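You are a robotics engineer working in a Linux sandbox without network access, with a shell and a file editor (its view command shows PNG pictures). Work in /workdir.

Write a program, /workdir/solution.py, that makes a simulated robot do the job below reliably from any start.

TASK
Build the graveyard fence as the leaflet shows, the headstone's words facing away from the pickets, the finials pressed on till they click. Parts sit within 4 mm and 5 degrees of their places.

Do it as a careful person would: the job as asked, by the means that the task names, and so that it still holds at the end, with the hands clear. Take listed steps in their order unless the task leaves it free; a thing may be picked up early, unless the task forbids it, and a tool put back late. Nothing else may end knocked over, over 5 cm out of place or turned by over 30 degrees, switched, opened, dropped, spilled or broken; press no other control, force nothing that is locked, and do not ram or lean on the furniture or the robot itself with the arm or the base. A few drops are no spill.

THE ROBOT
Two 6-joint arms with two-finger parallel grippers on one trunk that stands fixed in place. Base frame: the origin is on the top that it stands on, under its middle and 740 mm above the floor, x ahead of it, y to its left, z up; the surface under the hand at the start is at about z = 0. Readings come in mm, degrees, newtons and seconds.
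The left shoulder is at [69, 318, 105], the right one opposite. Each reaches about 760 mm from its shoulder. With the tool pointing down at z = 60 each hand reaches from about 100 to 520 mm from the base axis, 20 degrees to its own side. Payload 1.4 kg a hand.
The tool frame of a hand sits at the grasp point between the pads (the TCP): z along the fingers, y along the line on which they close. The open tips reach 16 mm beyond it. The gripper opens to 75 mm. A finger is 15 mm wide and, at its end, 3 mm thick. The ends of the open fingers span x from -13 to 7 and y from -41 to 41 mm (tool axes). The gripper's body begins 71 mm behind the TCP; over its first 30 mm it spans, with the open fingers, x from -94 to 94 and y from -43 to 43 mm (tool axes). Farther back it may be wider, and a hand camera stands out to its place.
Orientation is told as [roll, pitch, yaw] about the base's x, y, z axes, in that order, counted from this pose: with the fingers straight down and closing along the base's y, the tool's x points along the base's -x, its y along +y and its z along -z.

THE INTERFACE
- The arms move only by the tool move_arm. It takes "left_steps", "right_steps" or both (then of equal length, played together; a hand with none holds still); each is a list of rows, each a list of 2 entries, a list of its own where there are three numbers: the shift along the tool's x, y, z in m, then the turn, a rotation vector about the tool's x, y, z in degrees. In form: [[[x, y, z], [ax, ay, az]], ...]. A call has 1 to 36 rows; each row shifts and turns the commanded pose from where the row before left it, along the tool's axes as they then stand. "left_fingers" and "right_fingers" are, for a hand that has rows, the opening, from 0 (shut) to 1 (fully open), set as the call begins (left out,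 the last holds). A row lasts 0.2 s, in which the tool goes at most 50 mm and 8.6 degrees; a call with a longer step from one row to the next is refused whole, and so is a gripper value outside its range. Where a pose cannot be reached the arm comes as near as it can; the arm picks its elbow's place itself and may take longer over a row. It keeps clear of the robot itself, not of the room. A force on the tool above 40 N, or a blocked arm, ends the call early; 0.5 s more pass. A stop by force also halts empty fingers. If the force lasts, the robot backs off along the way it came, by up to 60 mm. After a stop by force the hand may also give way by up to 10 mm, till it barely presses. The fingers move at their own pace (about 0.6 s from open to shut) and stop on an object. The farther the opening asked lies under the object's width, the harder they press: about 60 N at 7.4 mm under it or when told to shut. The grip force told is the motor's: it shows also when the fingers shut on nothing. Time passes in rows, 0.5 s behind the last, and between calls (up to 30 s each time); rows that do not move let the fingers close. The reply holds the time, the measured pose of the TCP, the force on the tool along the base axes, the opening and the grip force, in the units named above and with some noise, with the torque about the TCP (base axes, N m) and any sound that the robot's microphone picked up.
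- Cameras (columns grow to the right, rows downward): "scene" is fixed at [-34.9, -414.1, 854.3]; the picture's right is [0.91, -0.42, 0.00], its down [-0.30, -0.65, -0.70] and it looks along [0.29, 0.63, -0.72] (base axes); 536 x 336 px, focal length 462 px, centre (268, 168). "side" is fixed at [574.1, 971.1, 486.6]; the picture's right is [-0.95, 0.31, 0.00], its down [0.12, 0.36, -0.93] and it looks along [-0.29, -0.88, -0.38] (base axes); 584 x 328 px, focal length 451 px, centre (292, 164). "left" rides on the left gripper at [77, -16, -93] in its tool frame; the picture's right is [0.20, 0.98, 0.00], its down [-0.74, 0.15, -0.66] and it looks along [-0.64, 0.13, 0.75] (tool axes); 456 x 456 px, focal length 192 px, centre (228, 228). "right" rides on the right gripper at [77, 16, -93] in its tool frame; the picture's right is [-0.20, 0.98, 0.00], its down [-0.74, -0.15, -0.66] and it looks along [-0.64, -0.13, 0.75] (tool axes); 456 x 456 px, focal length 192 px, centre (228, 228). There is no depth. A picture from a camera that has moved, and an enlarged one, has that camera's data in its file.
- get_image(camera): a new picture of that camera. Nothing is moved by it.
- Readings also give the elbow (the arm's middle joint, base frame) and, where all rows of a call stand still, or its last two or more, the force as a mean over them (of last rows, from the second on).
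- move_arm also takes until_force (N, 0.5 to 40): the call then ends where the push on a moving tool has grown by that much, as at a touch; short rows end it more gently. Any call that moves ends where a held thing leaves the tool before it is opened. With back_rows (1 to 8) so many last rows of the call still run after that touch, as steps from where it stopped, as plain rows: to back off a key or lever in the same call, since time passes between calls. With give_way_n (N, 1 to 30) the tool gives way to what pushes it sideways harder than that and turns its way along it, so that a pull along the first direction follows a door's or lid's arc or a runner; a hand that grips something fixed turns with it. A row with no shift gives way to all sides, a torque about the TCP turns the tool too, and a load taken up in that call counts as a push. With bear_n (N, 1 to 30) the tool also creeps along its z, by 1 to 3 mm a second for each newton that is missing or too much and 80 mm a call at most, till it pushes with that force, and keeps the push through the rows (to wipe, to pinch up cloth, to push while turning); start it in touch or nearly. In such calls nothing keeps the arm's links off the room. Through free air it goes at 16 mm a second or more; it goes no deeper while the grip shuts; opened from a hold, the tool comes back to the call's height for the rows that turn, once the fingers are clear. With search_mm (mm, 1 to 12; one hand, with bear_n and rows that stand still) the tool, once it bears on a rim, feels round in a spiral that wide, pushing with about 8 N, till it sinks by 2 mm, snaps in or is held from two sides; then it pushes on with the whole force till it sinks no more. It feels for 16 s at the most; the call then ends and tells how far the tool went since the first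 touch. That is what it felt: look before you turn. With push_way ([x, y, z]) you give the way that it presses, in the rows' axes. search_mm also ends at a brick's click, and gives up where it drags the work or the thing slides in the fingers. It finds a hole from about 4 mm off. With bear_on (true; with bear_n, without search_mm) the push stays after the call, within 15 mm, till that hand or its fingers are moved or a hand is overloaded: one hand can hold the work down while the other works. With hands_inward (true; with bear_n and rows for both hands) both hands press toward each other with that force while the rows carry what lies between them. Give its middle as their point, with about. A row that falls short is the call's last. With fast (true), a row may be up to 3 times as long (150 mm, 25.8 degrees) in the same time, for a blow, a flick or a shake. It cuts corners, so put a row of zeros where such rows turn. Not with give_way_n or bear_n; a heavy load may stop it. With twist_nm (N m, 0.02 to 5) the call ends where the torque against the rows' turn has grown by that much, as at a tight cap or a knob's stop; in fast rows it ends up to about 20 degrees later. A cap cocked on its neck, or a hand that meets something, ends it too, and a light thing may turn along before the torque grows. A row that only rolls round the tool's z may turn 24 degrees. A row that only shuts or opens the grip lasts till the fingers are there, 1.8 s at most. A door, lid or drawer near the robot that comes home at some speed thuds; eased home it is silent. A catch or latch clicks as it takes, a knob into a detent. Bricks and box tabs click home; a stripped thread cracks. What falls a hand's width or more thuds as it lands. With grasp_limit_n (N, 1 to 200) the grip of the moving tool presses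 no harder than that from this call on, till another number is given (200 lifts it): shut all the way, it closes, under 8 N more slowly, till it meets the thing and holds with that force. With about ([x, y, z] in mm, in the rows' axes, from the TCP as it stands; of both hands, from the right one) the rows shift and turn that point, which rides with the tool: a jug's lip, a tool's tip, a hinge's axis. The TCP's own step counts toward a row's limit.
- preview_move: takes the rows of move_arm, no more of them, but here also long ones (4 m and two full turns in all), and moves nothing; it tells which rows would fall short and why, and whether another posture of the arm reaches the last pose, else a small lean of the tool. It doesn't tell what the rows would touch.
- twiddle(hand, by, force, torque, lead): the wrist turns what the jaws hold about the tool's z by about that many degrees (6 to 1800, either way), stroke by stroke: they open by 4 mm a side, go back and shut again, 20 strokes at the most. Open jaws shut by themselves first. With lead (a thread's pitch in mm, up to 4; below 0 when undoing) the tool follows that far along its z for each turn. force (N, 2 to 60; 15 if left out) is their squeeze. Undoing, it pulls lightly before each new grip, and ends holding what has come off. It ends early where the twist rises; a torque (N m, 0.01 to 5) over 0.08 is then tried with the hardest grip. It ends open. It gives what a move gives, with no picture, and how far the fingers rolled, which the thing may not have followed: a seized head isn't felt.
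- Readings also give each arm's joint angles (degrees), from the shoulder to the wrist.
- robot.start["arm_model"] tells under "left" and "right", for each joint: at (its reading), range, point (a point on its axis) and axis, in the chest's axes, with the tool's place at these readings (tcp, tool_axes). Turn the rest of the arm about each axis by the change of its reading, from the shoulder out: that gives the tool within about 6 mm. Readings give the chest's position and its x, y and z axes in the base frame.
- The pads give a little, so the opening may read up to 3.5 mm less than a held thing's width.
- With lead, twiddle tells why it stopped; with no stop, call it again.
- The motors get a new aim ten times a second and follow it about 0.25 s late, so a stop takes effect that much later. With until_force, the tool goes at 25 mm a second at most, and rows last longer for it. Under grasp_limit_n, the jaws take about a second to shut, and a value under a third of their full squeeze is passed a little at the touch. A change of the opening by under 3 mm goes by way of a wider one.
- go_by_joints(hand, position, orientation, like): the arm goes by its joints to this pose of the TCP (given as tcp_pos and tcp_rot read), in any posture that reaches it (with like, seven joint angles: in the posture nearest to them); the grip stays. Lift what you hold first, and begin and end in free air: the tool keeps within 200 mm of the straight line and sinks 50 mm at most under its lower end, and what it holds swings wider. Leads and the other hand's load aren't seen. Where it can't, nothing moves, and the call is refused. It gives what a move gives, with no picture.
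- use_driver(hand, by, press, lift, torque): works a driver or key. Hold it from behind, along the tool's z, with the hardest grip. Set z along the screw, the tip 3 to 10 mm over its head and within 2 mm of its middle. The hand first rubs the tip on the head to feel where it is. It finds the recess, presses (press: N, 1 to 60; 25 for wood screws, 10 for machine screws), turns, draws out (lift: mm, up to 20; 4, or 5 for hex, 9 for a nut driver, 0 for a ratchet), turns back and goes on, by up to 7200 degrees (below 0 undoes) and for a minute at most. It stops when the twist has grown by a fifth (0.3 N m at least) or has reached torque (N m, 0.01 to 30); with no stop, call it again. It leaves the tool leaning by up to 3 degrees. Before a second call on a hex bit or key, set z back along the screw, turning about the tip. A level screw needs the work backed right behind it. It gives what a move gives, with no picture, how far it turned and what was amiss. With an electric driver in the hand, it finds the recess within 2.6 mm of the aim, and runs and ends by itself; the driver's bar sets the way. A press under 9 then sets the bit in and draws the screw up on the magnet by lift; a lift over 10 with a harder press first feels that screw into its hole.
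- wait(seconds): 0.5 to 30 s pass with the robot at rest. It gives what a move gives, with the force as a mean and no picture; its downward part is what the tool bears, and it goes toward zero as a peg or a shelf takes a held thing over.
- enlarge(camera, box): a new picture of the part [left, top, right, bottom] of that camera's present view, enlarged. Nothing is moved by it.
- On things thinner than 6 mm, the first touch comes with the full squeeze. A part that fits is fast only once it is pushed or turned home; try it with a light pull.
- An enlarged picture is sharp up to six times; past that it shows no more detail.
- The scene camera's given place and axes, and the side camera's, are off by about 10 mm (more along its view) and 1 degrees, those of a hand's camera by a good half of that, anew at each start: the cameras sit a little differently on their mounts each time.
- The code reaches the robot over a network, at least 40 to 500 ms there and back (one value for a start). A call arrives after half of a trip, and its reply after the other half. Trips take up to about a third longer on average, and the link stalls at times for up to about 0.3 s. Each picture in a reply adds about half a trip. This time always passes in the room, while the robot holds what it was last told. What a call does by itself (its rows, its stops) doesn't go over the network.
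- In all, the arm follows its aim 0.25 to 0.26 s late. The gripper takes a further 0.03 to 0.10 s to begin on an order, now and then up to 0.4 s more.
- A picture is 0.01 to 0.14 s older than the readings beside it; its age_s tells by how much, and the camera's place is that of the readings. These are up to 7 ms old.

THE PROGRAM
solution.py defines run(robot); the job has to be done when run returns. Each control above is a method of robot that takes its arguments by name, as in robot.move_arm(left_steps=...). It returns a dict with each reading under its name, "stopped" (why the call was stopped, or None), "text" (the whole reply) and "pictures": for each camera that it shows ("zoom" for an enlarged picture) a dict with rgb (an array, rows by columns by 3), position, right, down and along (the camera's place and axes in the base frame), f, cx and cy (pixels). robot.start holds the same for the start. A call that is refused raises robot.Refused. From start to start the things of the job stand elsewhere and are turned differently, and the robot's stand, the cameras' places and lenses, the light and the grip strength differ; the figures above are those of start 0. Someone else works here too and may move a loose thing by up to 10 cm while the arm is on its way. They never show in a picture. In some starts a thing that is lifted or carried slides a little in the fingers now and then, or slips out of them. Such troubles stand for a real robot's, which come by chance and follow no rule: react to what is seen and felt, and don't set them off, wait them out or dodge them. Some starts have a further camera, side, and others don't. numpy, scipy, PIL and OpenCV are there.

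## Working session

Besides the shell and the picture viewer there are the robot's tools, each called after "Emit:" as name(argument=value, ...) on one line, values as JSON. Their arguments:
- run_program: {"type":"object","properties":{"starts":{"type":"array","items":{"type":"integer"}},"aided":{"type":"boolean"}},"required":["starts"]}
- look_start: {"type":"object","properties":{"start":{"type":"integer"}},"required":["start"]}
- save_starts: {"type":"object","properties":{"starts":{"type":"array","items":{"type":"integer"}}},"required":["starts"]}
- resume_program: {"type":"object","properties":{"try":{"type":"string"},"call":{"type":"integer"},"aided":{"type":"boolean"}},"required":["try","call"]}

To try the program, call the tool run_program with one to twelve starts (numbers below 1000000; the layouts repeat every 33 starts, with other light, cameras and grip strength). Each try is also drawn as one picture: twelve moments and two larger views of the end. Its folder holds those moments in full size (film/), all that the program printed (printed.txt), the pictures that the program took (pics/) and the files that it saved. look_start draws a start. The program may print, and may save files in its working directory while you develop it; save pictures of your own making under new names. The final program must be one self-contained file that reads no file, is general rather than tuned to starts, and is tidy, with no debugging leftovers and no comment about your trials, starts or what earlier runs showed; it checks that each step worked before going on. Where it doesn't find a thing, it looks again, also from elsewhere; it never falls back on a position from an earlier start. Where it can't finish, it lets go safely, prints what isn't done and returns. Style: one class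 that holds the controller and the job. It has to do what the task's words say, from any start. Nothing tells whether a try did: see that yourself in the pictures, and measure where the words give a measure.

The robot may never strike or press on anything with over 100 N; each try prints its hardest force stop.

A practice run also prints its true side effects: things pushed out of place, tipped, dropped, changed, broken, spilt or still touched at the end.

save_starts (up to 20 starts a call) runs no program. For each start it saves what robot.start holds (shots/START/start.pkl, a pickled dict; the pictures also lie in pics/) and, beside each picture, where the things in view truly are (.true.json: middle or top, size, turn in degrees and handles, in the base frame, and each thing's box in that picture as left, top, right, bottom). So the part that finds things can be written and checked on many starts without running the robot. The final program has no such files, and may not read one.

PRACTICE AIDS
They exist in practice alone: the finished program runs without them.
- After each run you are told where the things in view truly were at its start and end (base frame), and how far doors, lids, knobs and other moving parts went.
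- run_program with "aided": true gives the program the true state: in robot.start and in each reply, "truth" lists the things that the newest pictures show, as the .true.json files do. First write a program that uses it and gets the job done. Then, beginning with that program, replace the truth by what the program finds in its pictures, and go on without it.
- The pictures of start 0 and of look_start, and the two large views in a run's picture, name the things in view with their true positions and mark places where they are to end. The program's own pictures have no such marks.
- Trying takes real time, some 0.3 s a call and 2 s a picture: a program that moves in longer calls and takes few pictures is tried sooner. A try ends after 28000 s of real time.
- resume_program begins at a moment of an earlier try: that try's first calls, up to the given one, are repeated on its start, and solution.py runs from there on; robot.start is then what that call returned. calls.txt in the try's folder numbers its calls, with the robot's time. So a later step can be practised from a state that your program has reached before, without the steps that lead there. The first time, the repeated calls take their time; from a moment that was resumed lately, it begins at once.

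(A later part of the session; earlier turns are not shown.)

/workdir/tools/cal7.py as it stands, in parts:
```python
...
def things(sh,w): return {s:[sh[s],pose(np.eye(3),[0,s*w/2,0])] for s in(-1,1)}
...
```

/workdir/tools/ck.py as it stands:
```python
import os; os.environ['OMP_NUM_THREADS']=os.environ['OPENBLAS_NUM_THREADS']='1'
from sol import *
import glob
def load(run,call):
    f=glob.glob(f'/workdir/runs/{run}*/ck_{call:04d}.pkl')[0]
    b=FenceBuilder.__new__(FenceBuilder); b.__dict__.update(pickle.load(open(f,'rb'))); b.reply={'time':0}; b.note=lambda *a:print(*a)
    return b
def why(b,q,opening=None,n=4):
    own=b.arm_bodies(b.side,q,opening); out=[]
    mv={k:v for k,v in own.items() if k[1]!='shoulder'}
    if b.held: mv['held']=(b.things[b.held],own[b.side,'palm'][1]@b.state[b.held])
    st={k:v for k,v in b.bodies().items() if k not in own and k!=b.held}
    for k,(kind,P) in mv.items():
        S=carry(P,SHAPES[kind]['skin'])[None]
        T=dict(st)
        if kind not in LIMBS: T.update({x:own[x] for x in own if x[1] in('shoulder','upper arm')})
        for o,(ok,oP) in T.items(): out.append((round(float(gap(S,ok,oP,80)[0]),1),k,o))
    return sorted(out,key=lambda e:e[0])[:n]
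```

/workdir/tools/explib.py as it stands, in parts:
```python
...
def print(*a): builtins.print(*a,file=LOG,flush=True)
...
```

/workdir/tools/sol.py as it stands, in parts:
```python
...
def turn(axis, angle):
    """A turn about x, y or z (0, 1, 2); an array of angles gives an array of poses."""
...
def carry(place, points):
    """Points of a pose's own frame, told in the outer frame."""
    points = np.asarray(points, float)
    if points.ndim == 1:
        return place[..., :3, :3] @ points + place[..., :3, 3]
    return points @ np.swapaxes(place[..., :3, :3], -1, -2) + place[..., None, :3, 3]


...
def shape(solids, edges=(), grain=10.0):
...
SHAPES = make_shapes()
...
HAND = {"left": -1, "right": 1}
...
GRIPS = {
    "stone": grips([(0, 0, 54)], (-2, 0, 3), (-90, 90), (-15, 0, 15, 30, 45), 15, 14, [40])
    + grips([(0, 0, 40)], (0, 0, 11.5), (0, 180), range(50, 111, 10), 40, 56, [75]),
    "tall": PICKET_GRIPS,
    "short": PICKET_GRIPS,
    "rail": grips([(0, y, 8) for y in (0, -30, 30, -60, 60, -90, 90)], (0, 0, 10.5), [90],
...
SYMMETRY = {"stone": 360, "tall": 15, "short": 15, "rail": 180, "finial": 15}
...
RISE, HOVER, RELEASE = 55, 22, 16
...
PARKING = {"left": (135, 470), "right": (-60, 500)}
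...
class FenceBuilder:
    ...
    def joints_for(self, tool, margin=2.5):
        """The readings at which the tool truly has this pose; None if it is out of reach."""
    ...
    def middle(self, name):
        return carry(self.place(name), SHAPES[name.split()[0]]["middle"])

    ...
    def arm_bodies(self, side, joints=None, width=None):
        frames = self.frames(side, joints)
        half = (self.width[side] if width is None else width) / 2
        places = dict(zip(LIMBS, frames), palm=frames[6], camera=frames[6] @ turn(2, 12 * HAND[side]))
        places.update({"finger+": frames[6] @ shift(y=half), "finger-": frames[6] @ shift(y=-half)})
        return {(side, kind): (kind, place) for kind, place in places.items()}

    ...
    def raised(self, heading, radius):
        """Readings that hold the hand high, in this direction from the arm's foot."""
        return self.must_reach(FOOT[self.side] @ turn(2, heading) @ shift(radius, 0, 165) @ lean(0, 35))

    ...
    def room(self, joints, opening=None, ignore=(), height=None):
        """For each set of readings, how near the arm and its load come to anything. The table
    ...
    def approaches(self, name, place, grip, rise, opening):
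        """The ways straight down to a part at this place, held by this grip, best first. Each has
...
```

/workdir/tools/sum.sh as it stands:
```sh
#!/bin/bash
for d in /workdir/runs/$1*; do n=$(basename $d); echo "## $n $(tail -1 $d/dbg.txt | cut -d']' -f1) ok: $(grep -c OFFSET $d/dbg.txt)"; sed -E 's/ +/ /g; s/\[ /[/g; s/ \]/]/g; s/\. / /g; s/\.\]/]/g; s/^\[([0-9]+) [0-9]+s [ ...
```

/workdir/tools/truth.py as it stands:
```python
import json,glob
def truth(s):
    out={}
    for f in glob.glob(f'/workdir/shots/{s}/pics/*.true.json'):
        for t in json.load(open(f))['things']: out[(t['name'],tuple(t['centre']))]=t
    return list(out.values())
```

Emit:
run_program(starts=[100,103,106,107,108,109], aided=true)

```text
start 100: the program ran to its end; ended at 1004 s after 507 calls; force stops 0; side effects: none; picture: runs/017_start100/film.png
truly, at the start (base frame, mm): short picket middle [222.0, 453.0, 74.0], turned -90.0 degrees; tall picket middle [278.0, 453.0, 89.0], turned -90.0 degrees; tall picket middle [278.0, 397.0, 89.0], turned -90.0 degrees; short picket middle [222.0, 397.0, 74.0], turned -90.0 degrees; fence cross rail middle [400.0, 384.0, 6.0], turned -78.0 degrees; small headstone middle [330.0, 15.0, 44.0], turned -90.0 degrees; finial middle [209.0, 31.0, 24.0], turned 125.0 degrees; finial middle [84.0, 150.0, 24.0], turned -74.0 degrees; finial middle [147.0, 6.0, 24.0], turned 159.0 degrees; finial middle [344.0, 182.0, 24.0], turned 67.0 degrees; bat body middle [257.0, -335.0, 42.0], turned -180.0 degrees; bat leaflet middle [614.0, -335.0, 133.0], turned -90.0 degrees; bat head middle [312.0, -123.0, 25.0], turned -150.0 degrees; right bat wing middle [234.0, -176.0, 8.0], turned 180.0 degrees
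truly, at the end (base frame, mm): short picket middle [256.0, 310.0, 80.0], turned -151.0 degrees; tall picket middle [256.0, 250.0, 95.0], turned -137.0 degrees; tall picket middle [256.0, 190.0, 95.0], turned -119.0 degrees; short picket middle [256.0, 130.0, 80.0], turned -159.0 degrees; fence cross rail middle [255.0, 219.0, 116.0], turned -90.0 degrees; small headstone middle [216.0, 220.0, 50.0], turned -90.0 degrees; finial middle [256.0, 130.0, 157.0], turned 143.0 degrees; finial middle [116.0, -9.0, 11.0], turned 36.0 degrees; finial middle [437.0, 118.0, 11.0], turned -94.0 degrees; finial middle [256.0, 250.0, 187.0], turned 143.0 degrees
Setback: finial 2 is not held well
Setback: no hand can get at finial 2
Setback: no hand can get at finial 2
Setback: rail is not held well
Setback: finial 1 is not held well
Setback: no hand can get at finial 1
Setback: no hand can get at finial 1
Setback: no hand can get at finial 1
Setback: no hand can get at finial 1
Setback: finial 2 can't be reached
Setback: finial 2 can't be reached
Setback: finial 2 can't be reached
Setback: finial 2 can't be reached
Setback: finial 2 can't be reached
Not done: finial 1, finial 2

start 103: the program ran to its end; ended at 511 s after 326 calls; force stops 0; side effects: none; picture: runs/017_start103/film.png
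truly, at the start (base frame, mm): short picket middle [222.0, 453.0, 74.0], turned -90.0 degrees; tall picket middle [278.0, 453.0, 89.0], turned -90.0 degrees; tall picket middle [278.0, 397.0, 89.0], turned -90.0 degrees; short picket middle [222.0, 397.0, 74.0], turned -90.0 degrees; fence cross rail middle [365.0, 181.0, 6.0], turned 58.0 degrees; small headstone middle [330.0, 15.0, 44.0], turned -90.0 degrees; finial middle [136.0, 192.0, 24.0], turned -111.0 degrees; finial middle [384.0, -18.0, 24.0], turned -141.0 degrees; finial middle [143.0, 115.0, 24.0], turned -146.0 degrees; finial middle [113.0, 67.0, 24.0], turned -24.0 degrees; bat body middle [257.0, -335.0, 42.0], turned -180.0 degrees; bat leaflet middle [614.0, -335.0, 133.0], turned -90.0 degrees; bat head middle [312.0, -123.0, 25.0], turned -150.0 degrees; right bat wing middle [234.0, -176.0, 8.0], turned 180.0 degrees
truly, at the end (base frame, mm): short picket middle [222.0, 453.0, 74.0], turned -90.0 degrees; tall picket middle [144.0, 275.0, 15.0], turned -105.0 degrees; tall picket middle [256.0, 190.0, 95.0], turned -132.0 degrees; short picket middle [222.0, 397.0, 74.0], turned -90.0 degrees; fence cross rail middle [365.0, 181.0, 6.0], turned 58.0 degrees; small headstone middle [216.0, 220.0, 50.0], turned -89.0 degrees; finial middle [136.0, 192.0, 24.0], turned -111.0 degrees; finial middle [384.0, -18.0, 24.0], turned -141.0 degrees; finial middle [143.0, 115.0, 24.0], turned -146.0 degrees; finial middle [113.0, 67.0, 24.0], turned -24.0 degrees
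Setback: tall 0 is not held well
Setback: tall 0 was not found
Setback: tall 0 is not where it was
Setback: tall 0 was not found
Setback: tall 0 is not where it was
Not done: tall 0, short 0, short 1, rail, finial 0, finial 1, finial 2, finial 3

start 106: the program ran to its end; ended at 386 s after 240 calls; force stops 0; side effects: none; picture: runs/017_start106/film.png
truly, at the start (base frame, mm): short picket middle [222.0, 353.0, 74.0], turned -90.0 degrees; tall picket middle [278.0, 353.0, 89.0], turned -90.0 degrees; tall picket middle [279.0, 297.0, 89.0], turned -80.0 degrees; short picket middle [222.0, 297.0, 74.0], turned -90.0 degrees; fence cross rail middle [376.0, 172.0, 6.0], turned 75.0 degrees; small headstone middle [330.0, -85.0, 44.0], turned -90.0 degrees; finial middle [221.0, -54.0, 24.0], turned -69.0 degrees; finial middle [36.0, 95.0, 24.0], turned -156.0 degrees; finial middle [75.0, -33.0, 24.0], turned 91.0 degrees; finial middle [85.0, 97.0, 24.0], turned 166.0 degrees; bat head middle [312.0, -223.0, 25.0], turned -150.0 degrees; right bat wing middle [234.0, -277.0, 8.0], turned 180.0 degrees; bat body middle [257.0, -435.0, 42.0], turned 180.0 degrees; bat leaflet middle [614.0, -435.0, 133.0], turned -90.0 degrees; fence leaflet middle [623.0, 83.0, 133.0], turned -90.0 degrees
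truly, at the end (base frame, mm): short picket middle [222.0, 353.0, 74.0], turned -90.0 degrees; tall picket middle [278.0, 353.0, 89.0], turned -90.0 degrees; tall picket middle [333.0, 128.0, 12.0], turned 161.0 degrees; short picket middle [222.0, 297.0, 74.0], turned -90.0 degrees; fence cross rail middle [377.0, 172.0, 6.0], turned 76.0 degrees; small headstone middle [216.0, 120.0, 50.0], turned -89.0 degrees; finial middle [221.0, -54.0, 24.0], turned -69.0 degrees; finial middle [36.0, 95.0, 24.0], turned -156.0 degrees; finial middle [75.0, -33.0, 24.0], turned 91.0 degrees; finial middle [85.0, 97.0, 24.0], turned 166.0 degrees; bat body middle [257.0, -435.0, 42.0], turned 180.0 degrees
Setback: tall 0 is not held well
Setback: tall 0 was not found
Setback: tall 0 was not found
Setback: no hand can get at tall 0
Setback: no hand can get at tall 0
Not done: tall 0, tall 1, short 0, short 1, rail, finial 0, finial 1, finial 2, finial 3

start 107: the program ran to its end; ended at 712 s after 466 calls; force stops 0; side effects: none; picture: runs/017_start107/film.png
truly, at the start (base frame, mm): short picket middle [222.0, 453.0, 74.0], turned -90.0 degrees; tall picket middle [278.0, 453.0, 89.0], turned -90.0 degrees; tall picket middle [278.0, 397.0, 89.0], turned -90.0 degrees; short picket middle [222.0, 397.0, 74.0], turned -90.0 degrees; fence cross rail middle [367.0, 234.0, 6.0], turned 92.0 degrees; small headstone middle [330.0, 15.0, 44.0], turned -90.0 degrees; finial middle [44.0, 97.0, 24.0], turned 178.0 degrees; finial middle [105.0, -29.0, 24.0], turned -118.0 degrees; finial middle [137.0, 186.0, 24.0], turned 108.0 degrees; finial middle [205.0, -35.0, 24.0], turned -41.0 degrees; bat body middle [257.0, -335.0, 42.0], turned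 -180.0 degrees; bat leaflet middle [614.0, -335.0, 133.0], turned -90.0 degrees; bat head middle [312.0, -123.0, 25.0], turned -150.0 degrees; right bat wing middle [234.0, -176.0, 8.0], turned 180.0 degrees
truly, at the end (base frame, mm): short picket middle [256.0, 310.0, 80.0], turned -150.0 degrees; tall picket middle [256.0, 250.0, 95.0], turned -146.0 degrees; tall picket middle [256.0, 190.0, 95.0], turned -135.0 degrees; short picket middle [256.0, 130.0, 80.0], turned -47.0 degrees; fence cross rail middle [257.0, 220.0, 116.0], turned 90.0 degrees; small headstone middle [216.0, 220.0, 50.0], turned -90.0 degrees; finial middle [140.0, -15.0, 11.0], turned -137.0 degrees; finial middle [256.0, 130.0, 157.0], turned -59.0 degrees; finial middle [256.0, 190.0, 187.0], turned -124.0 degrees; finial middle [256.0, 310.0, 157.0], turned 35.0 degrees
Setback: short 1 is not held well
Setback: finial 2 is not held well
Setback: finial 3 is not held well
Setback: no hand can get at finial 3
Setback: no hand can get at finial 3
Setback: no hand can get at finial 3
Setback: no hand can get at finial 3
Not done: finial 3

start 108: the program ran to its end; ended at 158 s after 78 calls; force stops 0; side effects: none; picture: runs/017_start108/film.png
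truly, at the start (base frame, mm): short picket middle [222.0, 353.0, 74.0], turned -90.0 degrees; tall picket middle [278.0, 353.0, 89.0], turned -90.0 degrees; tall picket middle [278.0, 297.0, 89.0], turned -81.0 degrees; short picket middle [222.0, 297.0, 74.0], turned -90.0 degrees; fence cross rail middle [420.0, 18.0, 6.0], turned 89.0 degrees; small headstone middle [330.0, -85.0, 44.0], turned -90.0 degrees; finial middle [202.0, -66.0, 24.0], turned -152.0 degrees; finial middle [336.0, 216.0, 24.0], turned 32.0 degrees; finial middle [124.0, 123.0, 24.0], turned -160.0 degrees; finial middle [72.0, -105.0, 24.0], turned 171.0 degrees; bat head middle [312.0, -223.0, 25.0], turned -150.0 degrees; right bat wing middle [234.0, -277.0, 8.0], turned 180.0 degrees; bat body middle [257.0, -435.0, 42.0], turned 180.0 degrees; fence leaflet middle [602.0, 169.0, 133.0], turned -96.0 degrees; bat leaflet middle [614.0, -435.0, 133.0], turned -90.0 degrees
truly, at the end (base frame, mm): short picket middle [222.0, 353.0, 74.0], turned -90.0 degrees; tall picket middle [278.0, 353.0, 89.0], turned -90.0 degrees; tall picket middle [278.0, 297.0, 89.0], turned -81.0 degrees; short picket middle [222.0, 297.0, 74.0], turned -90.0 degrees; fence cross rail middle [420.0, 18.0, 6.0], turned 89.0 degrees; small headstone middle [383.0, -11.0, 14.0], turned -4.0 degrees; finial middle [202.0, -66.0, 24.0], turned -152.0 degrees; finial middle [336.0, 216.0, 24.0], turned 32.0 degrees; finial middle [124.0, 123.0, 24.0], turned -160.0 degrees; finial middle [72.0, -105.0, 24.0], turned 171.0 degrees; bat body middle [257.0, -435.0, 42.0], turned 180.0 degrees
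Setback: stone is not held well
Setback: no hand can get at stone
Setback: no hand can get at stone
Setback: no hand can get at stone
Setback: no hand can get at stone
Not done: stone, tall 0, tall 1, short 0, short 1, rail, finial 0, finial 1, finial 2, finial 3

start 109: the program ran to its end; ended at 723 s after 474 calls; force stops 0; side effects: none; picture: runs/017_start109/film.png
truly, at the start (base frame, mm): short picket middle [222.0, 353.0, 74.0], turned -90.0 degrees; tall picket middle [278.0, 353.0, 89.0], turned -90.0 degrees; tall picket middle [278.0, 297.0, 89.0], turned -82.0 degrees; short picket middle [222.0, 297.0, 74.0], turned -90.0 degrees; fence cross rail middle [329.0, 146.0, 6.0], turned -87.0 degrees; small headstone middle [330.0, -85.0, 44.0], turned -90.0 degrees; finial middle [400.0, 114.0, 24.0], turned -16.0 degrees; finial middle [87.0, -103.0, 24.0], turned -38.0 degrees; finial middle [134.0, 209.0, 24.0], turned 99.0 degrees; finial middle [419.0, -64.0, 24.0], turned 73.0 degrees; bat head middle [312.0, -223.0, 25.0], turned -150.0 degrees; right bat wing middle [234.0, -277.0, 8.0], turned 180.0 degrees; bat body middle [257.0, -435.0, 42.0], turned 180.0 degrees; bat leaflet middle [614.0, -435.0, 133.0], turned -90.0 degrees; fence leaflet middle [599.0, 42.0, 133.0], turned -93.0 degrees
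truly, at the end (base frame, mm): short picket middle [256.0, 210.0, 80.0], turned -173.0 degrees; tall picket middle [256.0, 150.0, 95.0], turned -151.0 degrees; tall picket middle [256.0, 90.0, 95.0], turned -143.0 degrees; short picket middle [256.0, 30.0, 80.0], turned -168.0 degrees; fence cross rail middle [257.0, 120.0, 116.0], turned -90.0 degrees; small headstone middle [216.0, 120.0, 50.0], turned -90.0 degrees; finial middle [256.0, 150.0, 187.0], turned -13.0 degrees; finial middle [481.0, -143.0, 11.0], turned 165.0 degrees; finial middle [78.0, 187.0, 11.0], turned 93.0 degrees; finial middle [256.0, 210.0, 157.0], turned 154.0 degrees; bat body middle [257.0, -435.0, 42.0], turned 180.0 degrees
Setback: finial 2 is not held well
Setback: no hand can get at finial 2
Setback: no hand can get at finial 2
Setback: short 0 is not held well
Setback: short 0 was not found
Setback: finial 0 is not held well
Setback: no hand can get at finial 0
Setback: no hand can get at finial 0
Setback: no hand can get at finial 0
Setback: no hand can get at finial 0
Setback: no hand can get at finial 2
Setback: no hand can get at finial 2
Setback: no hand can get at finial 2
Setback: no hand can get at finial 2
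Setback: no hand can get at finial 2
Not done: finial 0, finial 2
```

```bash
cd /workdir; tools/sum.sh 017 150 40 | grep -vE "no hand can|can't be reached|END|held thing left" ; ls runs/017*/drop*
```

```text
## 017_start100 [507 1004s 1458r ok: 37
0 PLAN ['scene', 'side'] {'rail': 0.06848066739570968, 'finial 1': 0.5427005426380234, 'finial 2': 0.12656756001785543}
31 RELOCATE finial 2 left 12 [100 80 0 0 0 0]
51 DROP finial 2 0.13 [78.6 105.2 70.8]
53 MISHAP finial 2 is not held well 0.0 [79 106.1 90.1]
56 TRUTH scene [([116.0, -9.0, 11.0], 36.0, 97)]
303 DROP rail 0.07 [385.8 364.7 57.8]
305 MISHAP rail is not held well 0.0 [389.2 336.9 76.7]
308 TRUTH scene [([401.0, 364.0, 6.0], -80.0, 0)]
405 DROP finial 1 0.54 [294.3 124.9 209.6]
406 !! {'heard': 'thud'}
407 MISHAP finial 1 is not held well 0.0 [287.1 129.6 229.5]
410 TRUTH scene [([256.0, 130.0, 157.0], 143.0, 0), ([116.0, -9.0, 11.0], 36.0, 97), ([437.0, 118.0, 11.0], -94.0, 97)]
417 RELOCATE finial 2 right -12 [58 80 12 0 93 0]
436 RELOCATE finial 2 right -19 [140.9 51 12 24.3 90.7 -23.1]
445 RELOCATE finial 2 right -22 [202 20 12 -130.6 0 123.9]
454 RELOCATE finial 2 right -30 [162 40 12 -130.6 0 123.9]
463 RELOCATE finial 2 right -36 [60.9 69 12 -24.3 90.7 23.1]
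## 017_start103 [326 511s 738r ok: 16
0 PLAN ['scene', 'side'] {'tall 0': 0.6279402104387045, 'finial 3': 0.8940812665943773, 'finial 0': 0.7214812380009853}
135 DROP tall 0 0.63 [320.9 335.2 93.7]
136 !! {'heard': 'thud'}
137 MISHAP tall 0 is not held well 0.0 [303.3 331.6 214.4]
140 TRUTH scene [([144.0, 275.0, 15.0], -105.0, 95)]
200 MISHAP tall 0 was not found 75.0 [457.6 580.5 175.6]
202 TRUTH scene [([144.0, 275.0, 15.0], -105.0, 95)]
221 RELOCATE tall 0 left 7 [339 229 7.8 -45.2 78.4 47.6]
225 MISHAP tall 0 is not where it was 42.0 [-89.9 231.9 79.8]
227 TRUTH scene [([144.0, 275.0, 15.0], -105.0, 95)]
293 MISHAP tall 0 was not found 75.0 [205.4 -120.4 194.2]
295 TRUTH scene [([144.0, 275.0, 15.0], -105.0, 95)]
323 MISHAP tall 0 is not where it was 42.0 [77.9 710.1 84.5]
## 017_start106 [240 386s 560r ok: 15
0 PLAN ['scene'] {'tall 0': 0.6910911009556455, 'finial 0': 0.15544107972387924, 'finial 2': 0.022594733052533112}
87 DROP tall 0 0.69 [303.5 165 72.4]
89 MISHAP tall 0 is not held well 0.0 [293.5 166 196.4]
92 TRUTH scene [([296.0, 171.0, 83.0], -115.0, 0)]
155 MISHAP tall 0 was not found 74.9 [203.6 151 161.8]
157 TRUTH scene [([296.0, 171.0, 83.0], -115.0, 0)]
193 !! {'heard': 'thud'}
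230 MISHAP tall 0 was not found 74.9 [160.2 153.9 165.5]
232 TRUTH scene [([333.0, 128.0, 12.0], 161.0, 87)]
## 017_start107 [466 712s 1018r ok: 37
0 PLAN ['scene'] {'short 1': 0.23094329182869308, 'finial 3': 0.1845189805848533, 'finial 2': 0.2337352114567512}
153 DROP short 1 0.23 [253.4 359 90.8]
154 !! {'heard': 'thud'}
155 MISHAP short 1 is not held well 0.0 [246.5 353.9 212.8]
158 TRUTH scene [([307.0, 240.0, 11.0], -165.0, 87)]
363 DROP finial 2 0.23 [150 173 104.3]
364 !! {'heard': 'thud'}
365 MISHAP finial 2 is not held well 0.0 [148.4 178.5 124.7]
368 TRUTH scene [([102.0, 18.0, 11.0], -49.0, 97)]
451 DROP finial 3 0.18 [55.1 55.3 103.1]
452 !! {'heard': 'thud'}
453 MISHAP finial 3 is not held well 0.0 [51 61.7 120.4]
456 TRUTH scene [([140.0, -15.0, 11.0], -137.0, 97)]
## 017_start108 [78 158s 195r ok: 15
0 PLAN ['scene'] {'stone': 0.10486878495172079, 'finial 0': 0.5909942684991419, 'finial 3': 0.5407419949912682}
50 DROP stone 0.1 [339.3 -64.7 50.4]
52 MISHAP stone is not held well 0.0 [329 -67 100.6]
55 TRUTH scene [([383.0, -11.0, 14.0], -4.0, 89)]
## 017_start109 [474 723s 980r ok: 37
0 PLAN ['scene'] {'short 0': 0.02946895919105429, 'finial 2': 0.2980682088531056, 'finial 0': 0.5629157325727498}
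31 RELOCATE finial 2 left 12 [140 100 0 0 0 0]
50 DROP finial 2 0.3 [120.5 172.5 86.3]
51 !! {'heard': 'thud'}
52 MISHAP finial 2 is not held well 0.0 [119.7 171.6 108.2]
55 TRUTH scene [([78.0, 187.0, 11.0], 93.0, 97)]
221 DROP short 0 0.03 [217.6 337.2 65.2]
223 MISHAP short 0 is not held well 0.0 [213.3 334.7 188.6]
226 TRUTH scene [([204.0, 348.0, 91.0], -97.0, 18)]
286 MISHAP short 0 was not found 75.0 [203.1 234.7 187]
288 TRUTH scene [([204.0, 348.0, 91.0], -97.0, 18)]
392 DROP finial 0 0.56 [225.3 -84.9 129.2]
393 !! {'heard': 'thud'}
394 MISHAP finial 0 is not held well 0.0 [222.2 -80.1 150.7]
397 TRUTH scene [([481.0, -143.0, 11.0], 165.0, 97), ([78.0, 187.0, 11.0], 93.0, 97)]
runs/017_start100/drop_0056.jpg
runs/017_start100/drop_0057.jpg
runs/017_start100/drop_0308.jpg
runs/017_start100/drop_0309.jpg
runs/017_start100/drop_0410.jpg
runs/017_start100/drop_0411.jpg
runs/017_start103/drop_0140.jpg
runs/017_start103/drop_0141.jpg
runs/017_start103/drop_0202.jpg
runs/017_start103/drop_0203.jpg
runs/017_start103/drop_0227.jpg
runs/017_start103/drop_0228.jpg
runs/017_start103/drop_0295.jpg
runs/017_start103/drop_0296.jpg
runs/017_start106/drop_0092.jpg
runs/017_start106/drop_0093.jpg
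runs/017_start106/drop_0157.jpg
runs/017_start106/drop_0158.jpg
runs/017_start106/drop_0232.jpg
runs/017_start106/drop_0233.jpg
runs/017_start107/drop_0158.jpg
runs/017_start107/drop_0159.jpg
runs/017_start107/drop_0368.jpg
runs/017_start107/drop_0369.jpg
runs/017_start107/drop_0456.jpg
runs/017_start107/drop_0457.jpg
runs/017_start108/drop_0055.jpg
runs/017_start108/drop_0056.jpg
runs/017_start109/drop_0055.jpg
runs/017_start109/drop_0056.jpg
runs/017_start109/drop_0226.jpg
runs/017_start109/drop_0227.jpg
runs/017_start109/drop_0288.jpg
runs/017_start109/drop_0289.jpg
runs/017_start109/drop_0397.jpg
runs/017_start109/drop_0398.jpg
```

```bash
cd /workdir && python3 - <<'EOF'
import cv2,numpy as np
L=[('100',56),('100',410),('103',140),('106',92),('106',232),('107',456),('108',55),('109',226),('109',397)]
ims=[]
for s,n in L:
    a=cv2.imread(f'runs/017_start{s}/drop_{n:04d}.jpg'); h,w=a.shape[:2]
    a=cv2.resize(a,(640,400),interpolation=cv2.INTER_CUBIC); cv2.putText(a,f'{s}:{n}',(5,20),0,0.6,(0,255,255),2); ims.append(a)
cv2.imwrite('v/a.png',np.vstack([np.hstack(ims[i:i+3]) for i in (0,3,6)]))
EOF
```

```text
(no output)
```

View /workdir/v/a.png

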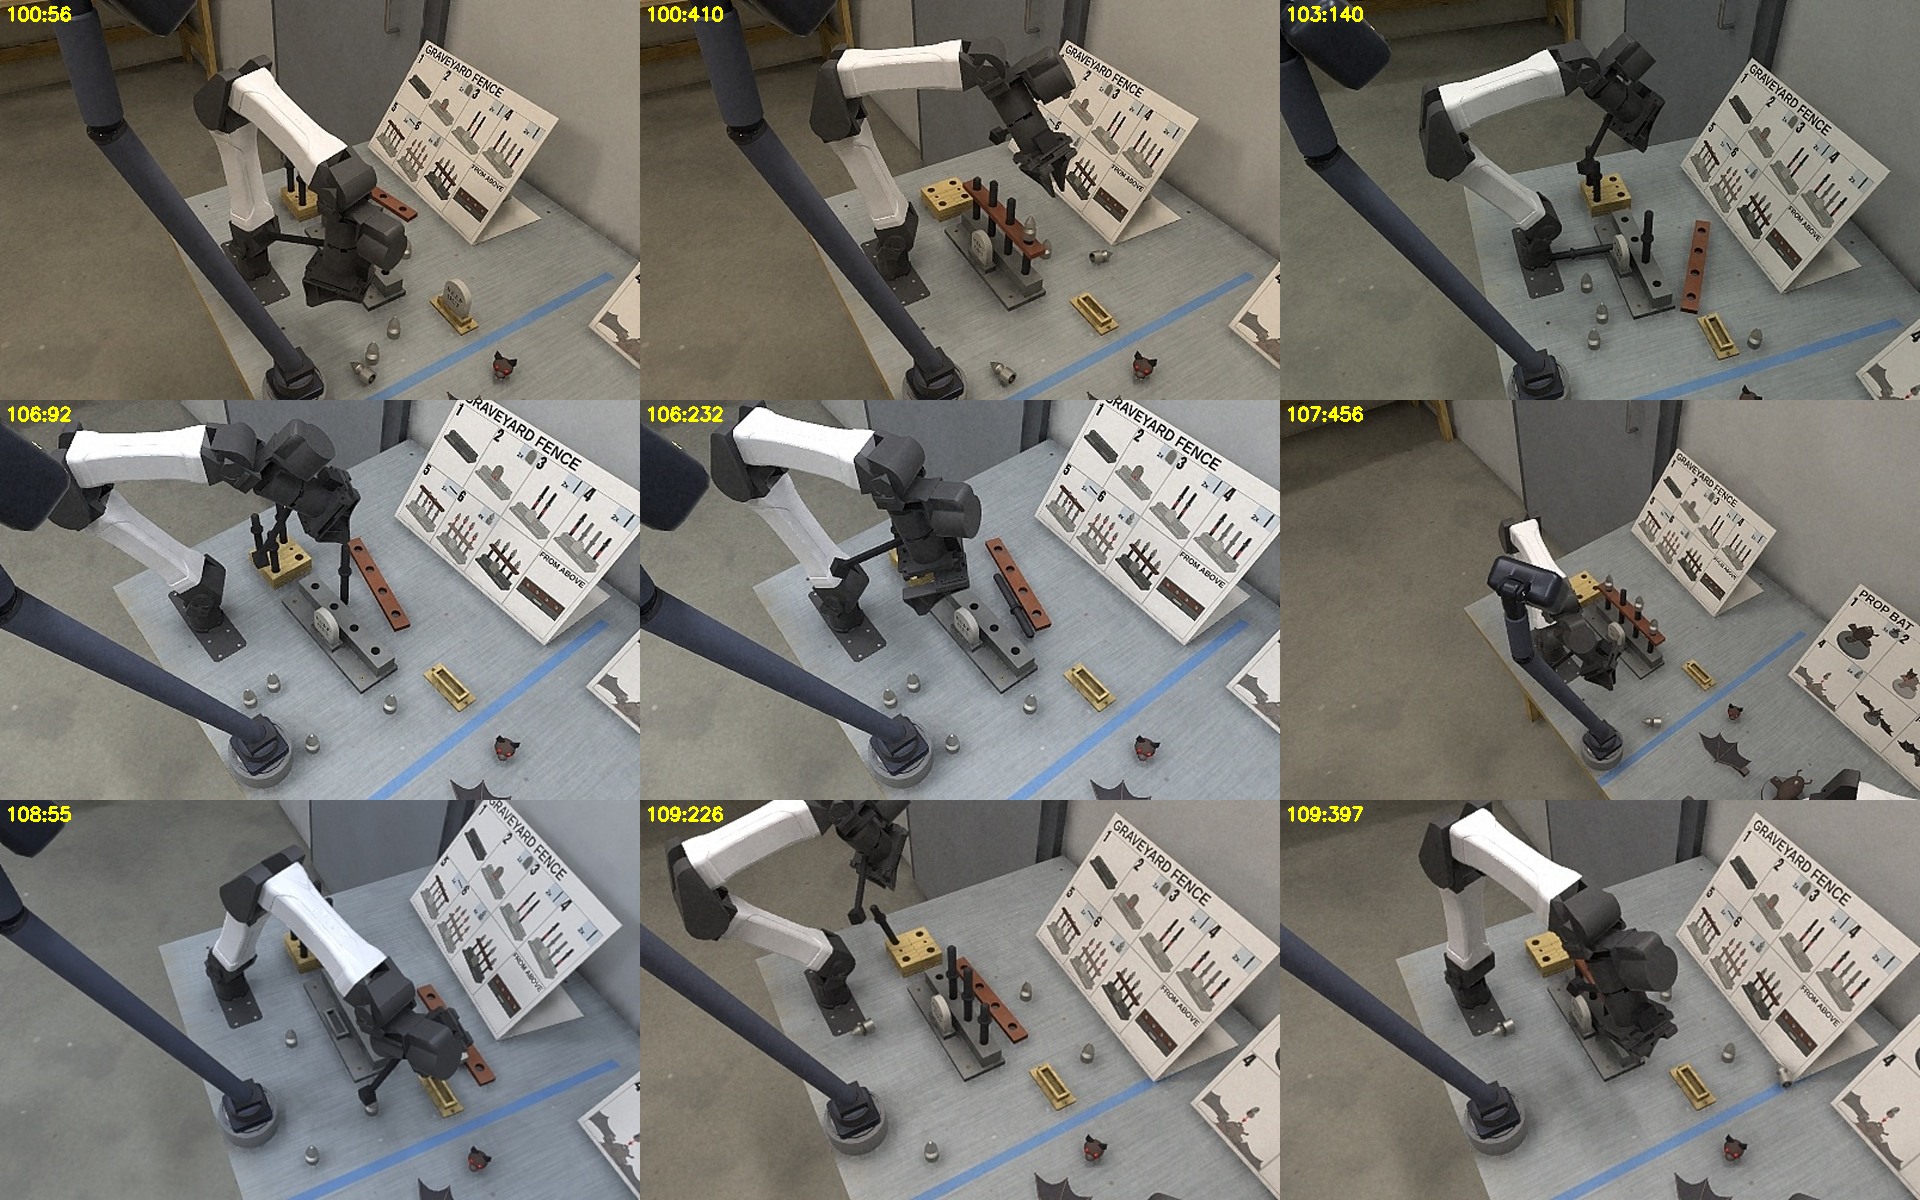

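```bash
cd /workdir && cat tools/t9.py; ls runs/017_start100/ck* runs/017_start10[6789]/ck* | xargs -n1 basename | tr '\n' ' '; cat > /tmp/t.py <<'EOF'
from ck import *
import sys
def last(run):
    f=sorted(glob.glob(f'/workdir/runs/{run}*/ck_*.pkl'))[-1]; return load(run,int(f[-8:-4]))
for run,name in [('017_start100','finial 1'),('017_start100','finial 2'),('017_start106','tall 0'),('017_start107','finial 3'),('017_start108','stone'),('017_start109','finial 0'),('017_start109','finial 2')]:
    b=last(run); P=b.state[name]; kind=b.things[name]
    print('##',run,name,b.middle(name),'axis',P[:3,2].round(2)*100)
    for b.side in HAND:
        for s in HAND: 
            keep=b.side; b.side=s; b.joints[s]=b.raised(*PARKING[s]); b.side=keep
        for flip in (0,180):
            res=[];n=0
            for g in GRIPS[kind]:
                a=b.approaches(name,P,g['pose']@turn(2,flip)@g['cant'],RISE,g['opening'])
                if a: res.append((round(a[0][0]-g['cost']),round(a[0][0])))
            print('  ',b.side,flip,len(res),sorted(res)[::-1][:3])
EOF
tools/py /tmp/t.py
```

```text
from ck import *
import sys
from truth import truth
def world(s):
    class R: start=pickle.load(open(f'../shots/{s}/start.pkl','rb'))
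    b=FenceBuilder(R);T=truth(s);b.note=lambda *a:0
    b.joints['right']=np.array([-55,0,90,60,90,0.]);b.joints['left']=np.array([-75,-10,90,60,90,0.])
    ys=[t['centre'][1] for t in T if 'picket' in t['name']];by=(min(ys)+max(ys))/2
    b.put('base',shift(256,by-205),[0]*6);b.put('block',shift(250,by),[0]*6);b.put('holder',shift(330,by-410),[0]*6);b.put('stone',shift(330,by-410,6),[0]*6)
    for n,x,y in zip(PICKETS,(278,278,222,222),(-28,28,-28,28)): b.put(n,shift(x,by+y,6),[0]*6)
    k=0
    for t in T:
        P=shift(*t['centre'][:2])@turn(2,t['yaw']+90)
        if t['name']=='finial' and k<4: b.put(f'finial {k}',P,[0]*6);k+=1
        if 'rail' in t['name']: b.put('rail',P,[0]*6)
        if t['name']=='fence leaflet': b.put('leaflet 0',P,[0]*6)
    b.read_leaflet();return b
if __name__=='__main__':
  for s in map(int,sys.argv[1:]):
    b=world(s)
    for n in FINIALS:
        p=b.state[n][:2,3]
        if np.hypot(*(p-[60,300]))>145: continue
        o=f"{s} {p.round()} f={b.foresee(n,b.state[n]):.0f}"
        for b.side in HAND:
            t0=time.time();pl=b.plans(n,shift(330,-130),20)
            if pl:
                sc,g,col=pl[0];o+=f" | {b.side[0]} s{sc:.0f} room {b.room(np.array(col),g['opening'],(n,),1).min():.0f} cant {untwist(g['cant'])[3]:.0f} tilt {np.degrees(np.arcsin(-g['pose'][2,0])):.0f} op {g['opening']} {col[-1].round()} {time.time()-t0:.0f}s"
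        b.side='left';print(o.replace('  ',' ').replace('. ',' '),flush=True)
ck_0031.pkl ck_0055.pkl ck_0060.pkl ck_0061.pkl ck_0124.pkl ck_0160.pkl ck_0198.pkl ck_0236.pkl ck_0284.pkl ck_0307.pkl ck_0353.pkl ck_0387.pkl ck_0409.pkl ck_0414.pkl ck_0415.pkl ck_0416.pkl ck_0417.pkl ck_0434.pkl ck_0443.pkl ck_0452.pkl ck_0461.pkl ck_0470.pkl ck_0030.pkl ck_0070.pkl ck_0091.pkl ck_0156.pkl ck_0231.pkl ck_0236.pkl ck_0237.pkl ck_0034.pkl ck_0074.pkl ck_0106.pkl ck_0138.pkl ck_0157.pkl ck_0203.pkl ck_0233.pkl ck_0269.pkl ck_0310.pkl ck_0346.pkl ck_0367.pkl ck_0437.pkl ck_0455.pkl ck_0460.pkl ck_0461.pkl ck_0462.pkl ck_0463.pkl ck_0031.pkl ck_0054.pkl ck_0072.pkl ck_0073.pkl ck_0074.pkl ck_0075.pkl ck_0031.pkl ck_0054.pkl ck_0059.pkl ck_0060.pkl ck_0094.pkl ck_0128.pkl ck_0160.pkl ck_0202.pkl ck_0225.pkl ck_0287.pkl ck_0338.pkl ck_0376.pkl ck_0396.pkl ck_0401.pkl ck_0402.pkl ck_0403.pkl ck_0404.pkl ck_0436.pkl ck_0437.pkl ck_0438.pkl ck_0439.pkl ck_0440.pkl ck_0441.pkl ## 017_start100 finial 1 [425.7 118.   10.3] axis [ 98. -14. -12.]
   left 0 0 []
   left 180 0 []
   right 0 0 []
   right 180 0 []
## 017_start100 finial 2 [103.5 -10.7  11. ] axis [-24.  96. -12.]
   left 0 0 []
   left 180 8 [(4, 11), (2, 12), (1, 11)]
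   right 0 4 [(-3, 10), (-3, 7), (-5, 8)]
   right 180 0 []
## 017_start106 tall 0 [343.1 124.1  10.7] axis [-26. -96.   4.]
   left 0 0 []
   left 180 0 []
   right 0 0 []
   right 180 0 []
## 017_start107 finial 3 [112.3 -34.5   9.5] axis [-75.  66. -10.]
   left 0 0 []
   left 180 2 [(-8, 5), (-11, 5)]
   right 0 0 []
   right 180 2 [(-9, 4), (-12, 4)]
## 017_start108 stone [394.4 -10.8  11.7] axis [  7. 100.   0.]
   left 0 0 []
   left 180 0 []
   right 0 0 []
   right 180 0 []
## 017_start109 finial 0 [425.3 -70.5   6.1] axis [ 73.  64. -26.]
   left 0 0 []
   left 180 0 []
   right 0 0 []
   right 180 0 []
## 017_start109 finial 2 [ 70.3 171.4  10.8] axis [-99.  -4. -10.]
   left 0 0 []
   left 180 0 []
   right 0 0 []
   right 180 0 []
```

```bash
cd /workdir && cat > /tmp/t.py <<'EOF'
from ck import *
import sys
def last(run):
    f=sorted(glob.glob(f'/workdir/runs/{run}*/ck_*.pkl'))[-1]; return load(run,int(f[-8:-4]))
for run,name in [('017_start100','finial 1'),('017_start106','tall 0'),('017_start107','finial 3'),('017_start108','stone'),('017_start109','finial 0'),('017_start109','finial 2')]:
    b=last(run); P=b.state[name]; kind=b.things[name]
    print('##',run,name,b.middle(name),'axis',P[:3,2].round(2)*100, [b.state[n][:2,3] for n in b.things if 'leaf' in n])
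    del b.things[name]
    for b.side in HAND:
        for s in HAND: 
            keep=b.side; b.side=s; b.joints[s]=b.raised(*PARKING[s]); b.side=keep
        res=[]
        for flip in (0,180):
            for g in GRIPS[kind]:
              for spin in turn(2,np.arange(0,360,SYMMETRY[kind])):
                T=P@spin@g['pose']@turn(2,flip)@g['cant']; q=b.joints_for(T)
                if q is not None and T[2,2]<-0.3: res.append((b.room(q[None],g['opening'],(name,),4)[0],flip,g['opening'],q,T))
        res.sort(key=lambda e:-e[0])
        for r,f,o,q,T in res[:1]: print('  ',b.side,len(res),round(r,1),f,o,T[:3,2]*10,'tipz',min(carry(p,SHAPES[k]['skin'])[:,2].min() for k,p in b.arm_bodies(b.side,q,o).values() if 'finger' in k).round(1),[(a,x[1],y) for a,x,y in why(b,q,o,3)])
EOF
tools/py /tmp/t.py
```

```text
## 017_start100 finial 1 [425.7 118.   10.3] axis [ 98. -14. -12.] [array([561.6, 333.6])]
   left 10 -27.0 0 35 [-1.1  0.3 -9.9] tipz 3.6 [(-20.0, 'finger+', 'leaflet 0'), (-15.0, 'palm', 'leaflet 0'), (8.0, 'wrist', 'leaflet 0')]
   right 12 -23.8 0 35 [-0.3  5.2 -8.5] tipz -5.3 [(9.0, 'finger+', 'leaflet 0'), (20.0, 'palm', 'leaflet 0'), (24.0, 'finger-', 'leaflet 0')]
## 017_start106 tall 0 [343.1 124.1  10.7] axis [-26. -96.   4.] [array([625.8,  71. ])]
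   left 337 0.8 180 42 [ 2.3 -1.  -9.7] tipz 1.6 [(0.0, 'finger-', 'rail'), (3.0, 'finger+', 'base'), (32.0, 'palm', 'base')]
   right 137 0.5 180 42 [ 2.7  0.7 -9.6] tipz 1.2 [(0.0, 'finger-', 'rail'), (2.0, 'finger+', 'base'), (33.0, 'finger+', 'rail')]
## 017_start107 finial 3 [112.3 -34.5   9.5] axis [-75.  66. -10.] [array([573.8, 308.5]), array([ 584.7, -351.5])]
   left 120 8.3 180 46 [ 0.8 -0.6 -9.9] tipz 2.7 [(11.0, 'camera', 'mast'), (69.0, 'finger+', 'holder'), (74.0, 'finger+', 'base')]
   right 72 12.2 180 35 [ 0.8 -0.6 -9.9] tipz 2.7 [(46.0, 'camera', 'mast'), (55.0, 'wrist', 'rail'), (72.0, 'finger+', 'holder')]
## 017_start108 stone [394.4 -10.8  11.7] axis [  7. 100.   0.] [array([606.8, 162.5])]
   left 6 -10.5 180 75 [ 2.5 -0.2 -9.7] tipz -2.3 [(5.0, 'finger+', 'rail'), (11.0, 'finger-', 'holder'), (30.0, 'finger-', 'base')]
   right 4 -10.6 0 75 [ 2.5 -0.2 -9.7] tipz -2.4 [(5.0, 'finger-', 'rail'), (25.0, 'finger+', 'holder'), (27.0, 'finger+', 'base')]
## 017_start109 finial 0 [425.3 -70.5   6.1] axis [ 73.  64. -26.] [array([585.6,  21.3])]
   left 68 -15.8 0 35 [-0.3 -3.5 -9.4] tipz -3.5 [(-4.0, 'finger-', 'leaflet 0'), (6.0, 'palm', 'leaflet 0'), (23.0, 'wrist', 'leaflet 0')]
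## 017_start109 finial 2 [ 70.3 171.4  10.8] axis [-99.  -4. -10.] [array([585.6,  21.3])]
   left 147 -15.5 180 35 [ 0.9  2.8 -9.6] tipz -1.0 [(25.0, 'finger+', ('left', 'upper arm')), (33.0, 'palm', 'stone'), (34.0, 'finger-', 'stone')]
   right 116 -28.8 180 35 [ 3.2  5.2 -7.9] tipz -5.6 [(37.0, 'finger+', ('left', 'shoulder')), (38.0, 'finger+', ('left', 'upper arm')), (45.0, 'finger-', 'base')]
```

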